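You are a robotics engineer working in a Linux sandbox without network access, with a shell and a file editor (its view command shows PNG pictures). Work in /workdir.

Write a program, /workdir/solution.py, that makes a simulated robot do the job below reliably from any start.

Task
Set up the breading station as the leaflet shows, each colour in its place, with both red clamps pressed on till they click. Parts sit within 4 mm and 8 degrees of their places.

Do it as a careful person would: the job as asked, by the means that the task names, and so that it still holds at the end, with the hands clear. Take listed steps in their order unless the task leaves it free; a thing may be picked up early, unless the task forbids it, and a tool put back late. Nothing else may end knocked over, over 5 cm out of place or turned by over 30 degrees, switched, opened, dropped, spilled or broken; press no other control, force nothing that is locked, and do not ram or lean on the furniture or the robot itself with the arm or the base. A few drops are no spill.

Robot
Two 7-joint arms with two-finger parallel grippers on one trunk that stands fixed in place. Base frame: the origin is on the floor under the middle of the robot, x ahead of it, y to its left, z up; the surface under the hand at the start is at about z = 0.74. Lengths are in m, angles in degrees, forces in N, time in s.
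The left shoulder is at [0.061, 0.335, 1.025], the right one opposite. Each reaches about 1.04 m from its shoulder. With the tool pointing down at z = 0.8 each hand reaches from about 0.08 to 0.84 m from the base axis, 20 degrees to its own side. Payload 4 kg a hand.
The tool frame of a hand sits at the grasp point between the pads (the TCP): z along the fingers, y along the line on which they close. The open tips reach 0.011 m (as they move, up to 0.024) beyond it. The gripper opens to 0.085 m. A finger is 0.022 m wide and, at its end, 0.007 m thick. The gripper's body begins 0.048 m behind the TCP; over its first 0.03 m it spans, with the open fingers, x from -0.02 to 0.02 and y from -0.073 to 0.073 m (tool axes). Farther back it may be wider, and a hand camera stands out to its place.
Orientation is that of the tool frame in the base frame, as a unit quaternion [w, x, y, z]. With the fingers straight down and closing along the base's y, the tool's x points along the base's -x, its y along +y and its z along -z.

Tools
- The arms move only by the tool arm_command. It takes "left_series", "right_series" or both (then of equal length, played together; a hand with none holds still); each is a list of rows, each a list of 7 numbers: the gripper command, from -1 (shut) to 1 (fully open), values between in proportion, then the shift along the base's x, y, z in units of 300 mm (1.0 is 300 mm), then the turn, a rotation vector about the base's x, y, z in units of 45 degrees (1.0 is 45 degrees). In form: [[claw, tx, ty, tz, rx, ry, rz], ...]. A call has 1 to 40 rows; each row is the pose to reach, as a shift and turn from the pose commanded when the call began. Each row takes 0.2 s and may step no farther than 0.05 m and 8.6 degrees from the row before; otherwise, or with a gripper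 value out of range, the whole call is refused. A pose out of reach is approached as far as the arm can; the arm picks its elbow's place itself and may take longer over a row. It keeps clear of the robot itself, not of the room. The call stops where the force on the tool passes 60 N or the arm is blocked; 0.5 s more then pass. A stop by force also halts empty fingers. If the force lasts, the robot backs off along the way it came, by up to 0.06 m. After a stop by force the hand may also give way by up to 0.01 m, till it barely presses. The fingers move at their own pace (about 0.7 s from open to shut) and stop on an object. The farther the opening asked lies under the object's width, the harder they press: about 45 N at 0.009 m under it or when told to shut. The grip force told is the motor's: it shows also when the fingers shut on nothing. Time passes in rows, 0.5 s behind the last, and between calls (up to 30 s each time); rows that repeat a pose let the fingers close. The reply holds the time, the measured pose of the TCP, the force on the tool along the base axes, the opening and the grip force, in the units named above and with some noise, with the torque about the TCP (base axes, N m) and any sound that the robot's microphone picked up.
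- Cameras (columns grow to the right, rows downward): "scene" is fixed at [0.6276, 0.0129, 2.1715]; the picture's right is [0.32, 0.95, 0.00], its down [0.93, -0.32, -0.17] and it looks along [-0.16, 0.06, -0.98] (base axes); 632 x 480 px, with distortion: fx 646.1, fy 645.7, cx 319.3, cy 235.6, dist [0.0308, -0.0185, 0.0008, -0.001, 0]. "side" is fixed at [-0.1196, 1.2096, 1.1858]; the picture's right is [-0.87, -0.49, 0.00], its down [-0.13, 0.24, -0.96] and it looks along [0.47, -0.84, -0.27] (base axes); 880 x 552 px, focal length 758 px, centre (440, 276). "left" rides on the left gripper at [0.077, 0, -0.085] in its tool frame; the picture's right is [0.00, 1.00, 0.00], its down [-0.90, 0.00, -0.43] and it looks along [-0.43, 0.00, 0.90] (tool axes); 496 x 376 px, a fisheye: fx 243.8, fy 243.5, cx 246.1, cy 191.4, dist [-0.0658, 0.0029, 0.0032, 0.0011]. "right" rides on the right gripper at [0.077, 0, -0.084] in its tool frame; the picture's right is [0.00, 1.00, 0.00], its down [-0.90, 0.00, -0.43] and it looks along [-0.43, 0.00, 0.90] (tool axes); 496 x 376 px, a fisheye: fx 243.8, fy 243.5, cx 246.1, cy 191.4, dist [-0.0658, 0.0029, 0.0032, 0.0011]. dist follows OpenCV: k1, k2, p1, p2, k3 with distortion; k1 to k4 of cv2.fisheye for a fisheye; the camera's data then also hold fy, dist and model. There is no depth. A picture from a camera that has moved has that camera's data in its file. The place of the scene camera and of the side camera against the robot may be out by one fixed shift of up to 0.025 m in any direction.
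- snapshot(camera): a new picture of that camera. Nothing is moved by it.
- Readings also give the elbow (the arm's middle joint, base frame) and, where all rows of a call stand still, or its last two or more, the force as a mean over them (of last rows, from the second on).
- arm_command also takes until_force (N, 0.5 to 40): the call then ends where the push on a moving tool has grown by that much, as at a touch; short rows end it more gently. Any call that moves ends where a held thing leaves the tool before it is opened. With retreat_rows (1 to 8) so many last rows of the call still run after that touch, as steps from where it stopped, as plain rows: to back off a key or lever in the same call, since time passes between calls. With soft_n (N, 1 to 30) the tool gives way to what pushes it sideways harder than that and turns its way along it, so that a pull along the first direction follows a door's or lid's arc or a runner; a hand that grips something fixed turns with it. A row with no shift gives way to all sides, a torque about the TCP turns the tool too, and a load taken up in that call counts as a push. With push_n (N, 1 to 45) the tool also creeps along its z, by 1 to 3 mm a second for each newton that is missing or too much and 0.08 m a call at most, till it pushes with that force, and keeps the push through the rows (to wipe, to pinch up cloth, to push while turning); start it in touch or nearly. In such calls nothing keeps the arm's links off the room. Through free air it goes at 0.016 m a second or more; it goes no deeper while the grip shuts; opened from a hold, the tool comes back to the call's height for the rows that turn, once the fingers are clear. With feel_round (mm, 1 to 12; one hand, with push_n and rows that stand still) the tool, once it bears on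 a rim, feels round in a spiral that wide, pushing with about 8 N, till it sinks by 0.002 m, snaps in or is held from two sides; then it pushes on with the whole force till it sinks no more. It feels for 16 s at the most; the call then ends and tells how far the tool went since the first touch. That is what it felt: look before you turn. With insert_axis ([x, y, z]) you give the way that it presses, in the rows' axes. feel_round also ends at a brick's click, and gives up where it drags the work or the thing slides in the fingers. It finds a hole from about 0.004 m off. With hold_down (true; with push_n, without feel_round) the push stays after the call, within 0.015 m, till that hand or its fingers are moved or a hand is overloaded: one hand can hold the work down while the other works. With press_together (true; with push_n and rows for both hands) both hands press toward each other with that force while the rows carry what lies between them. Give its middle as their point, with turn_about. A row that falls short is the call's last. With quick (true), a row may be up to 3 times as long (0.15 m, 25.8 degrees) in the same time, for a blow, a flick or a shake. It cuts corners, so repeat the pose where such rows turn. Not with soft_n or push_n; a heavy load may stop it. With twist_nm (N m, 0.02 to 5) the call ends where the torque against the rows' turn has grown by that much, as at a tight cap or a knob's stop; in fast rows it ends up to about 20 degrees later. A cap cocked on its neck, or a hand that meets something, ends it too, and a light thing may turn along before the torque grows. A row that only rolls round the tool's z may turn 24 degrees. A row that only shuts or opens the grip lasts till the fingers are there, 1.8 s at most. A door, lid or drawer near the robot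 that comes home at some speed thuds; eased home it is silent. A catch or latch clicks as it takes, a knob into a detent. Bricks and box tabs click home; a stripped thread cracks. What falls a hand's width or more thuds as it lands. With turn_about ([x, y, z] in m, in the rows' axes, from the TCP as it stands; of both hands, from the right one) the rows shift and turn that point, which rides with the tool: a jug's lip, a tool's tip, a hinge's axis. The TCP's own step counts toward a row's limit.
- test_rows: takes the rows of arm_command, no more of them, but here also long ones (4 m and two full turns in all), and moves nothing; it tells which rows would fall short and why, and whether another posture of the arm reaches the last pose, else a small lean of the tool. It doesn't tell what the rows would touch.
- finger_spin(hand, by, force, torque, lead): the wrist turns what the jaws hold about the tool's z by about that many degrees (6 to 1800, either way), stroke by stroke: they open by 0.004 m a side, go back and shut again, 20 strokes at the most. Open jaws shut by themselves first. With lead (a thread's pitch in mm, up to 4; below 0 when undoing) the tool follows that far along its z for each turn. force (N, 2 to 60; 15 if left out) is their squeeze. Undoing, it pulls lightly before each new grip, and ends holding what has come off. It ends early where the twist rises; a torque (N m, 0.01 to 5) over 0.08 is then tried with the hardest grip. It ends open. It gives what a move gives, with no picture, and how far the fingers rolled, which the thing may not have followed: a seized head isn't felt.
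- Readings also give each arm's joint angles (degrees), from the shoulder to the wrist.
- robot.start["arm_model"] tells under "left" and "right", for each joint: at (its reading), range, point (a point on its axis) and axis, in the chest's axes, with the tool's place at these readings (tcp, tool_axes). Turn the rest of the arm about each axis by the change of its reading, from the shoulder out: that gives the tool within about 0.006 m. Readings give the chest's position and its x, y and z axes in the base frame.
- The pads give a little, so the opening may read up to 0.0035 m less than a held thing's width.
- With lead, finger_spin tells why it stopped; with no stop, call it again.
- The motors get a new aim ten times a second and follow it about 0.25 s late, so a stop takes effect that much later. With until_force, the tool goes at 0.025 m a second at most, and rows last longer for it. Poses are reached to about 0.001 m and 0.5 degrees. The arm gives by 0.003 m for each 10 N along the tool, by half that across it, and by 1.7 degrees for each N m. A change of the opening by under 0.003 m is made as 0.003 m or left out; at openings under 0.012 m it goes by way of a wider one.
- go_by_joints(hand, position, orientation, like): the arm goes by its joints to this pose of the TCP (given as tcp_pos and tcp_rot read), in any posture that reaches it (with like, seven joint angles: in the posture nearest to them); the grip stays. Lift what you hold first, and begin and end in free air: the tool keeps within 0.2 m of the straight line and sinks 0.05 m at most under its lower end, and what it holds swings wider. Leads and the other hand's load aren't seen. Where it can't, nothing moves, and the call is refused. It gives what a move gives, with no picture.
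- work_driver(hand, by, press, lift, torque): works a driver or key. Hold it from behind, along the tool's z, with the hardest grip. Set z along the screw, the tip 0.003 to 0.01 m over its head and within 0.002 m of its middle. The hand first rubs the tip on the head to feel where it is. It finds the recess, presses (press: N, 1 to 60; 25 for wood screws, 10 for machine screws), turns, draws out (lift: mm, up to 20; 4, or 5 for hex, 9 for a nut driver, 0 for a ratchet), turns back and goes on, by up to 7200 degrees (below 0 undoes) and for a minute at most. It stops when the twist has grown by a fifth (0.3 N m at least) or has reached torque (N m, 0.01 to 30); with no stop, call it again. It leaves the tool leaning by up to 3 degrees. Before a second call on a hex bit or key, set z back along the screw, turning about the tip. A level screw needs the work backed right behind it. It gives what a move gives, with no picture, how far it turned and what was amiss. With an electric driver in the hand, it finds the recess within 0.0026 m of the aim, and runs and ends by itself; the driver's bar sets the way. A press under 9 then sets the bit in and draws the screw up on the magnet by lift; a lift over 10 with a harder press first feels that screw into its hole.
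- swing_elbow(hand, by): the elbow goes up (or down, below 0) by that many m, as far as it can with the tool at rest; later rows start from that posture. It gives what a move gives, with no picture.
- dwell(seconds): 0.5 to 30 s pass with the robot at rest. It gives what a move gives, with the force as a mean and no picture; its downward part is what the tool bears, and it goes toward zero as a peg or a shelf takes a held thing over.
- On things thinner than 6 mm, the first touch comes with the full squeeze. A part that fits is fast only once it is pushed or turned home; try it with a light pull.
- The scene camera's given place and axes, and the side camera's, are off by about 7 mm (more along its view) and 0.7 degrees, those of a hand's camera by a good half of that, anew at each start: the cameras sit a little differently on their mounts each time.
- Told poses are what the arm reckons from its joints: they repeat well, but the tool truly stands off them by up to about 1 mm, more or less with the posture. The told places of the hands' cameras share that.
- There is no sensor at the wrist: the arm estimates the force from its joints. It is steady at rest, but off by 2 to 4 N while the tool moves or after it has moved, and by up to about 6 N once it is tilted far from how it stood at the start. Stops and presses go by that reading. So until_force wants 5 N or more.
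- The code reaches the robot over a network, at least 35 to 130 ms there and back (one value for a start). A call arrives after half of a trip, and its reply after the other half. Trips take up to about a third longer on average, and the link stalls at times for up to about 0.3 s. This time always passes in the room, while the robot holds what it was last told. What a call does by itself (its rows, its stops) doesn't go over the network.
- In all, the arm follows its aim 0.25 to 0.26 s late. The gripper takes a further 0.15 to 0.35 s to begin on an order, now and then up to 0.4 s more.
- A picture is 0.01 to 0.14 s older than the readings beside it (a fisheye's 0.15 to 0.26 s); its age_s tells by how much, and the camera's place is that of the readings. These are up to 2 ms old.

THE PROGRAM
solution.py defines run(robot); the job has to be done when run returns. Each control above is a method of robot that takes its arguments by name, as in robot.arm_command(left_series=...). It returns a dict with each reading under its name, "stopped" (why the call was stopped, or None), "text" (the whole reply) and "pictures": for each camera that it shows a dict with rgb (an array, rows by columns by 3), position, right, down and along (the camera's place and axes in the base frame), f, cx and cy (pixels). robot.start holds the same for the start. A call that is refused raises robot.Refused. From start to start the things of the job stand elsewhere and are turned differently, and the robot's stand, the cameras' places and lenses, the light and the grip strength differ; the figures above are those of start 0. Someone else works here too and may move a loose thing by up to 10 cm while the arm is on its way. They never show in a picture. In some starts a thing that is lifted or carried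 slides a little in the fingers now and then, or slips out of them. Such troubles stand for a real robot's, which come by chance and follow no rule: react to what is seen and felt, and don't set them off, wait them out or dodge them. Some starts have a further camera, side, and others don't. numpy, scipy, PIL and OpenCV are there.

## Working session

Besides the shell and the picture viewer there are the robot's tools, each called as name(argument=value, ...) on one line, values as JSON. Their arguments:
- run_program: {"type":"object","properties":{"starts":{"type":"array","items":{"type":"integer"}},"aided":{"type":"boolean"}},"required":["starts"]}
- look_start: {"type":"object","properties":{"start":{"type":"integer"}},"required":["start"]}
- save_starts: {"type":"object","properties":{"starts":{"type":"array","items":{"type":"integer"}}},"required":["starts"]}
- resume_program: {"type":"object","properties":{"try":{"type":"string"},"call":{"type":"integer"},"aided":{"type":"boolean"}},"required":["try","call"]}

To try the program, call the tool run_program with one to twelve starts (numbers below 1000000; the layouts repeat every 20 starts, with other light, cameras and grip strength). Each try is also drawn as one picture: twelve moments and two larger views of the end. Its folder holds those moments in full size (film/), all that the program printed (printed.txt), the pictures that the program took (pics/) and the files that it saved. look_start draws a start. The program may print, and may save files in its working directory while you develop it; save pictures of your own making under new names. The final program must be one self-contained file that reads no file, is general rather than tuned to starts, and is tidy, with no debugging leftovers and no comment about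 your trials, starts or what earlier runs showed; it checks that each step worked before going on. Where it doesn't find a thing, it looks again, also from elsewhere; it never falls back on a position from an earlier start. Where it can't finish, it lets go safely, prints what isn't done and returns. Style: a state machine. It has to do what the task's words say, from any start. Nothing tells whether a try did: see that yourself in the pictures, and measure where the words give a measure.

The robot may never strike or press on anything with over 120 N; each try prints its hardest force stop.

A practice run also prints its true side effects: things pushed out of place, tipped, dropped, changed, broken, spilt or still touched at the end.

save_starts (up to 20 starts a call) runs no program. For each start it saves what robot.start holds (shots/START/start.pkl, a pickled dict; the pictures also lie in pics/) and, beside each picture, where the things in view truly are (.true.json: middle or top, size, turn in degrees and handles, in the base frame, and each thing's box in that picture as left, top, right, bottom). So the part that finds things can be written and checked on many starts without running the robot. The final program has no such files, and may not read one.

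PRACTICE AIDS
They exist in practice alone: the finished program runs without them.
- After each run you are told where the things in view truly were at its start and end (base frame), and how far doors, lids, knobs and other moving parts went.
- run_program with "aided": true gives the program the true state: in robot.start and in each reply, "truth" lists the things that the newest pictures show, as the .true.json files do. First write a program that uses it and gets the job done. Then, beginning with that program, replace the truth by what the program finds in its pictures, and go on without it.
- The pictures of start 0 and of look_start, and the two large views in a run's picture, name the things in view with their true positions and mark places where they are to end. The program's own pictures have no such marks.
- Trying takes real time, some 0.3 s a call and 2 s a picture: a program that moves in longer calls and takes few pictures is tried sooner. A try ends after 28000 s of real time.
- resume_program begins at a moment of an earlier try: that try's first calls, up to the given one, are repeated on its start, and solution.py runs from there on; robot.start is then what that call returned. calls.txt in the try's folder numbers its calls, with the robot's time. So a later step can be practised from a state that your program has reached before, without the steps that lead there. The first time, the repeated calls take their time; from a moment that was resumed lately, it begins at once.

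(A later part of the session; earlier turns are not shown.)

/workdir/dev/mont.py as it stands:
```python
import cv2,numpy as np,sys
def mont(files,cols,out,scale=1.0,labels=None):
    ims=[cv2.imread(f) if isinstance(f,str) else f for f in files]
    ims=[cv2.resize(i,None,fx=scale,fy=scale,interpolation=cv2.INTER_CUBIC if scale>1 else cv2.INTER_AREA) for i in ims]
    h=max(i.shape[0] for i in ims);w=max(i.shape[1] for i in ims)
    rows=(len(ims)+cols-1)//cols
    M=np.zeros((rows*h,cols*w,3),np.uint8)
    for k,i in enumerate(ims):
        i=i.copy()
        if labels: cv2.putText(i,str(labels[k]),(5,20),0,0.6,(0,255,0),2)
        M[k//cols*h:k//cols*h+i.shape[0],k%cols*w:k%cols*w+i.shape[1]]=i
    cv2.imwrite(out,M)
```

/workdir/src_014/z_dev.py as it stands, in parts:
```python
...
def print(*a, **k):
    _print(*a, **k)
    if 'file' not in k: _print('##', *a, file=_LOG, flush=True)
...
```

View /workdir/view/a.png

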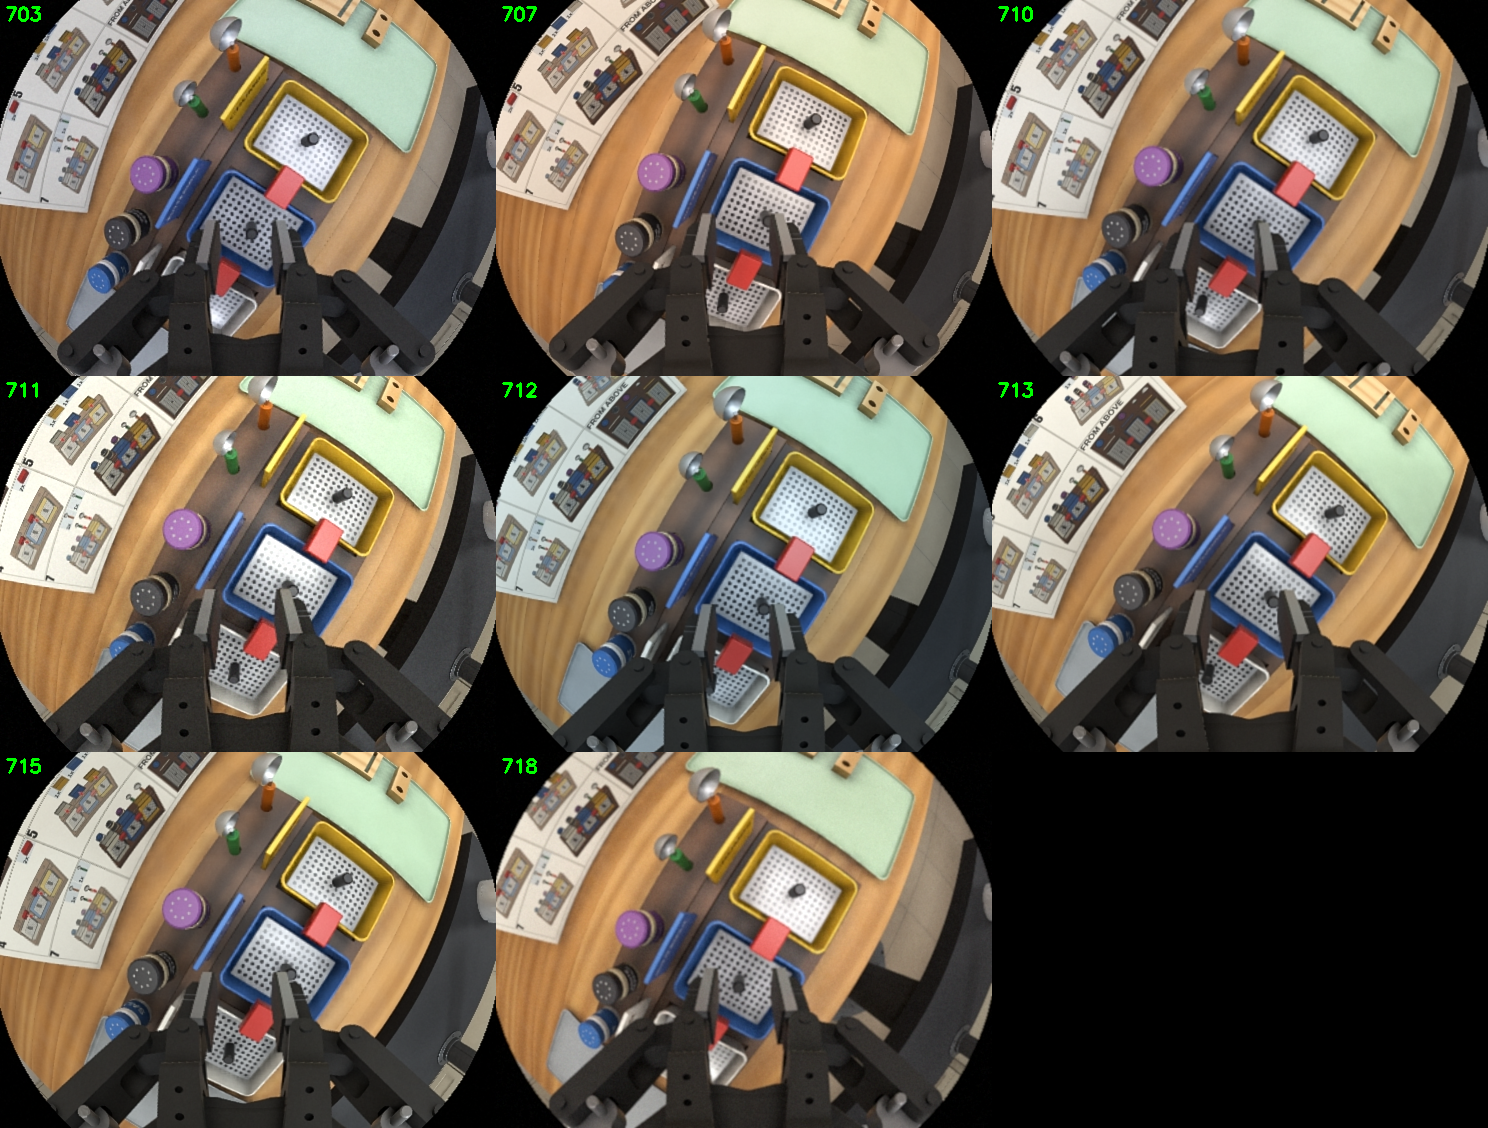

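View /workdir/view/b.png

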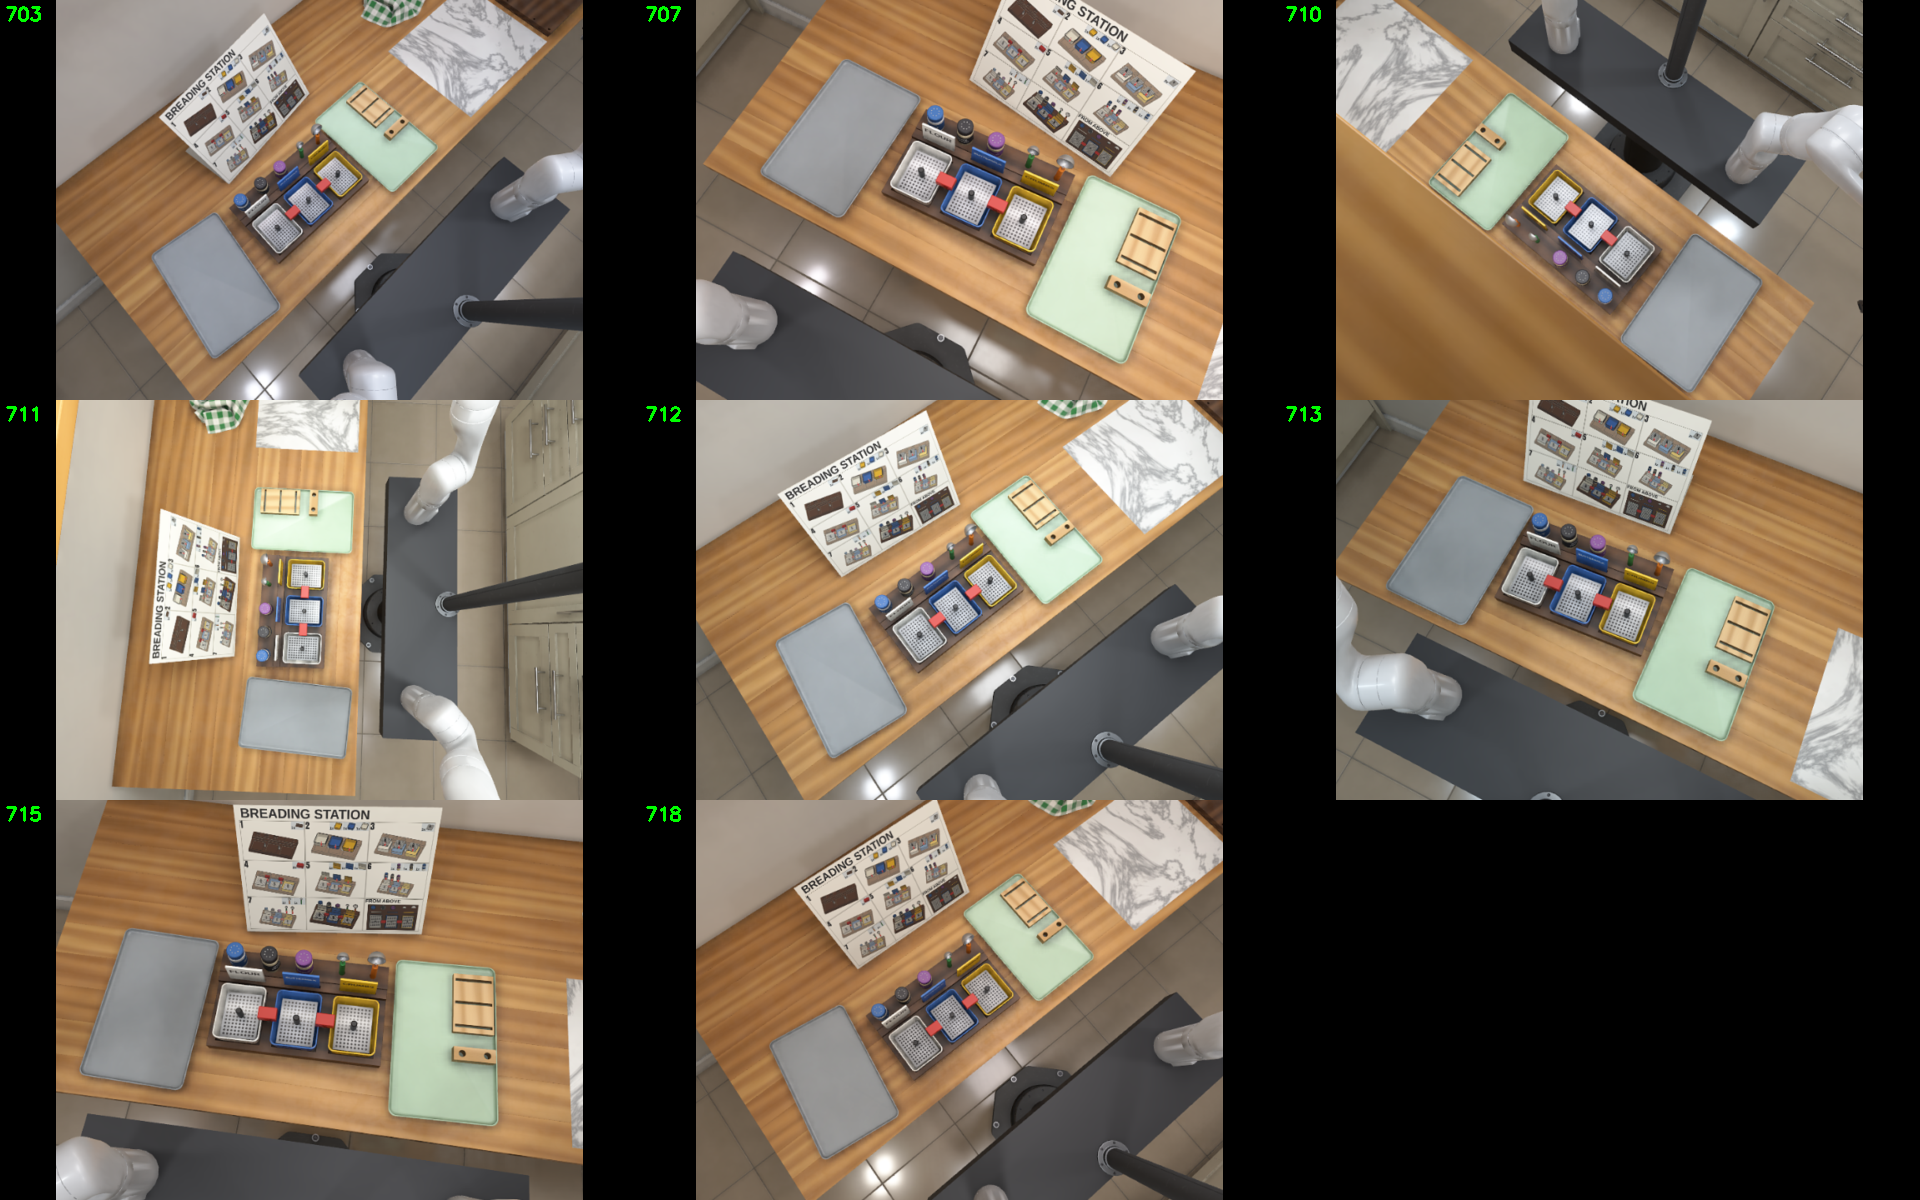

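```bash
cd /workdir/dev && cat > t66.py <<'E'
import glob,json,numpy as np,cv2
from mont import mont
F=[];L=[]
def files(r): return [f for f in sorted(glob.glob('../runs/%s/pics/*.png'%r)) if 'left' in f or 'right' in f]
def add(r,fs):
    for f in fs: F.append(f);L.append(r[-3:]+' '+f.split('/')[-1][:-4])
def before_scan(r,lo,n):
    """the pictures just before the first run of four high viewpoints after the survey"""
    fs=files(r);num=[int(f.split('/')[-1][:3]) for f in fs]
    J=[json.load(open(f[:-3]+'json')) for f in fs];z=np.array([j['position'][2] for j in J])
    for i in range(lo,len(fs)-8):
        if (z[i:i+4]>1.0).all() and np.ptp(z[i:i+4])<.03 and z[i-1]<1.0 or (z[i:i+4]>1.0).all() and np.ptp(z[i:i+4])<.004: return fs[i-n:i+1]
    return []
for r in ('015_start602','015_start609','015_start614','016_start712','015_start604'):
    fs=before_scan(r,29,4);print(r,[f.split('/')[-1] for f in fs]);add(r,fs)
mont(F,5,'../view/a.png',.76,L)
E
python t66.py
```

```text
015_start602 ['104_left.png', '108_left.png', '110_left.png', '113_left.png', '119_left.png']
015_start609 ['104_left.png', '108_left.png', '110_left.png', '114_left.png', '119_left.png']
015_start614 ['103_left.png', '106_left.png', '108_left.png', '112_left.png', '117_left.png']
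016_start712 ['138_left.png', '141_left.png', '145_left.png', '147_left.png', '152_left.png']
015_start604 ['361_right.png', '363_right.png', '366_right.png', '369_right.png', '371_right.png']
```

View /workdir/view/a.png

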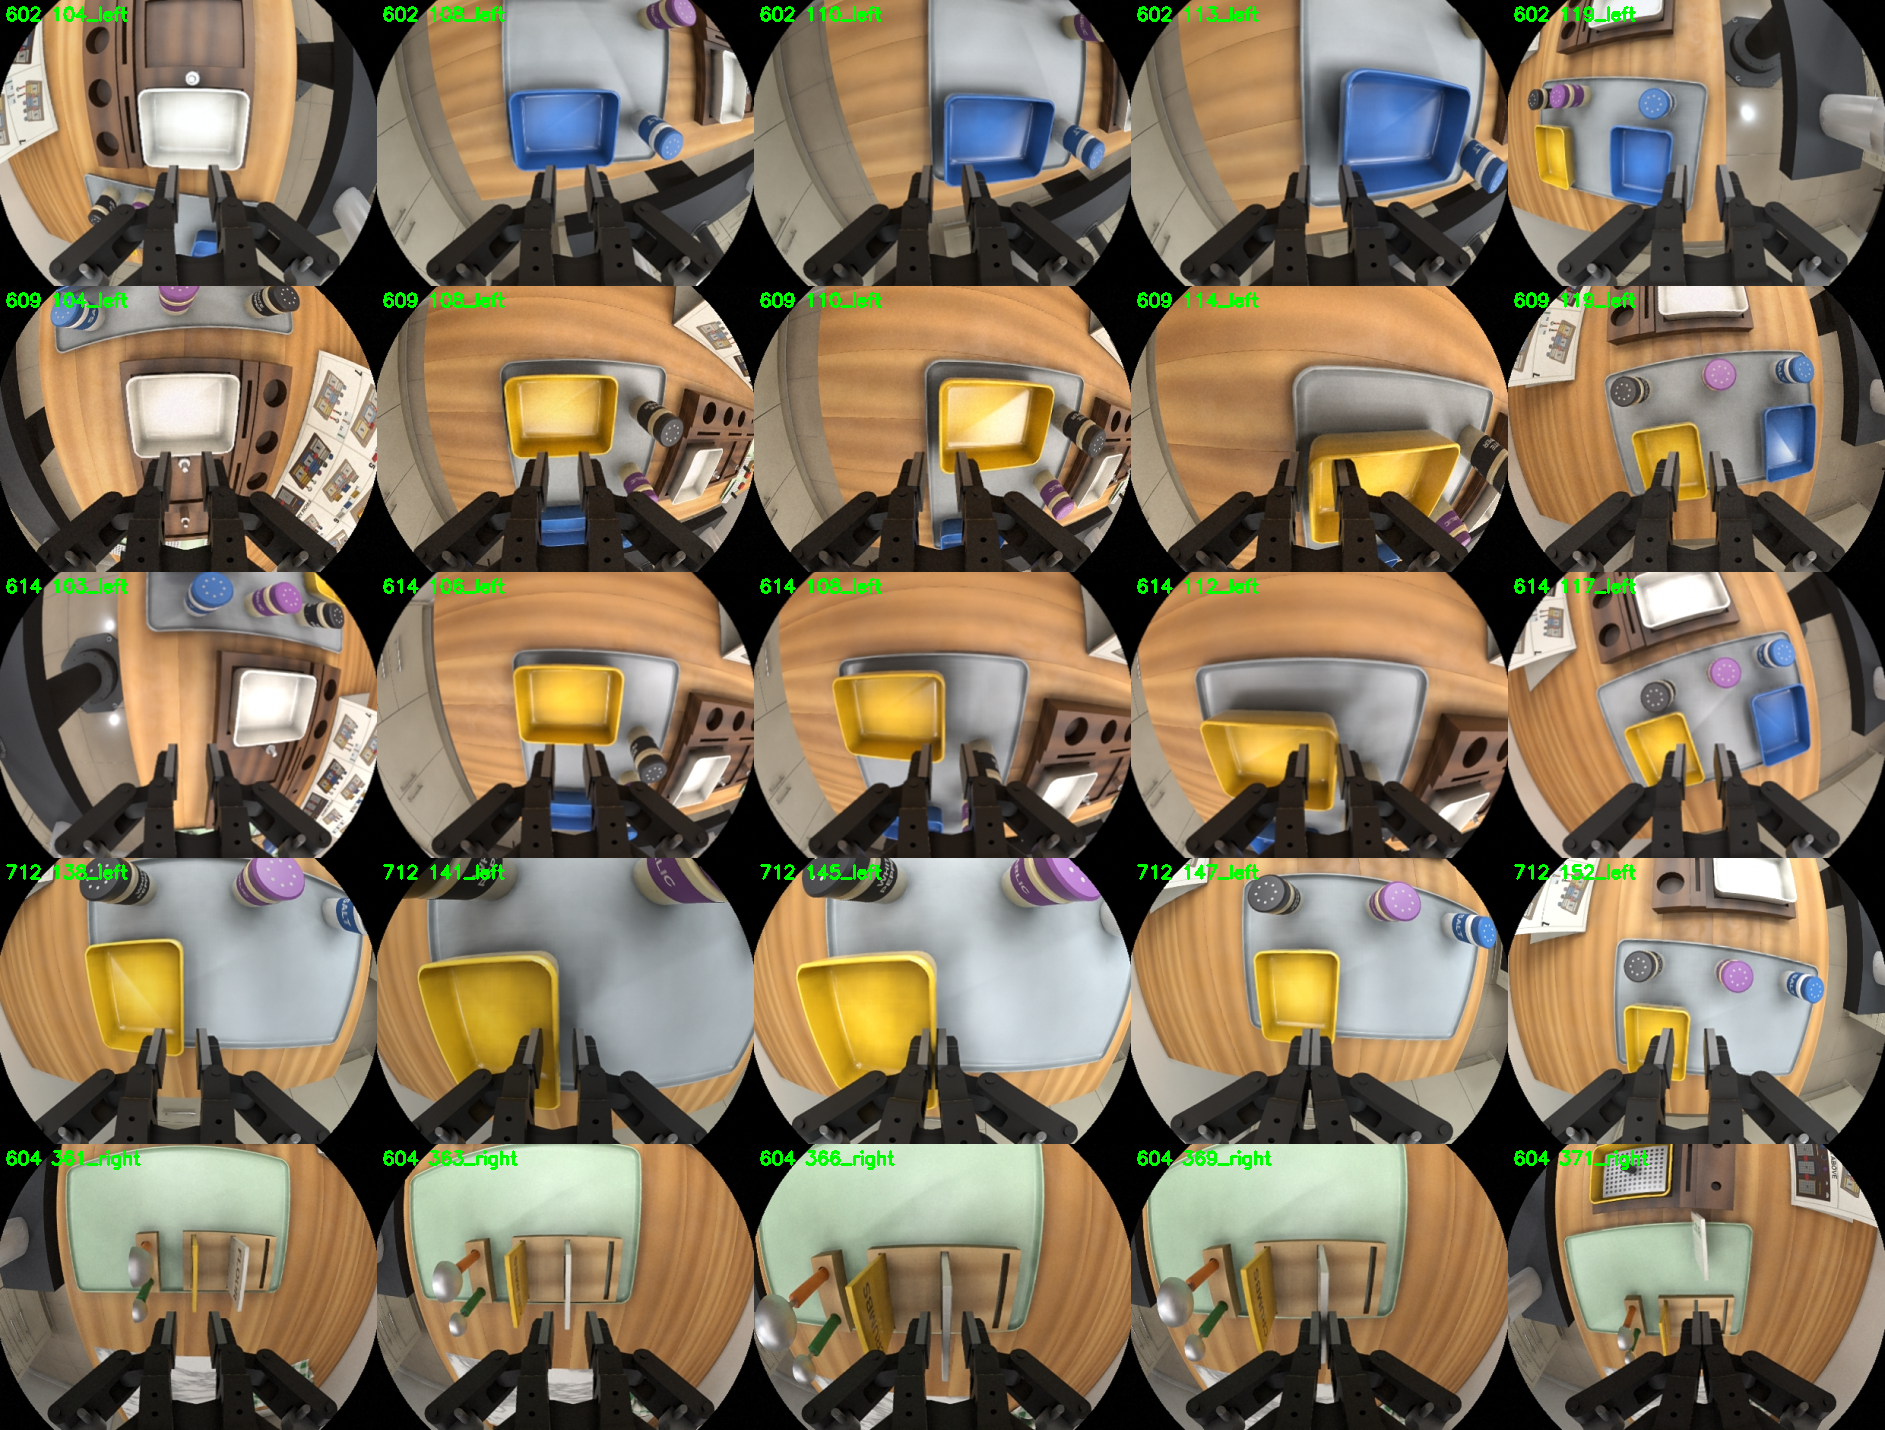

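```bash
cd /workdir && cmp solution.py runs/015_start601/solution.py && cmp solution.py runs/016_start718/solution.py && echo "same file as in the 16 tries"; grep -n -E "\bopen\(|pickle|imwrite|imread|truth|_dev|time\.sleep" solution.py; grep -n "^import\|^from\|^def run" solution.py; awk 'length>100' solution.py | wc -l
```

```text
same file as in the 16 tries
7:import cmath
8:import functools
9:import itertools
10:from dataclasses import dataclass
11:from enum import Enum, auto
13:import cv2
14:import numpy as np
15:from numpy.linalg import norm
16:from scipy.spatial.transform import Rotation
1973:def run(robot):
0
```

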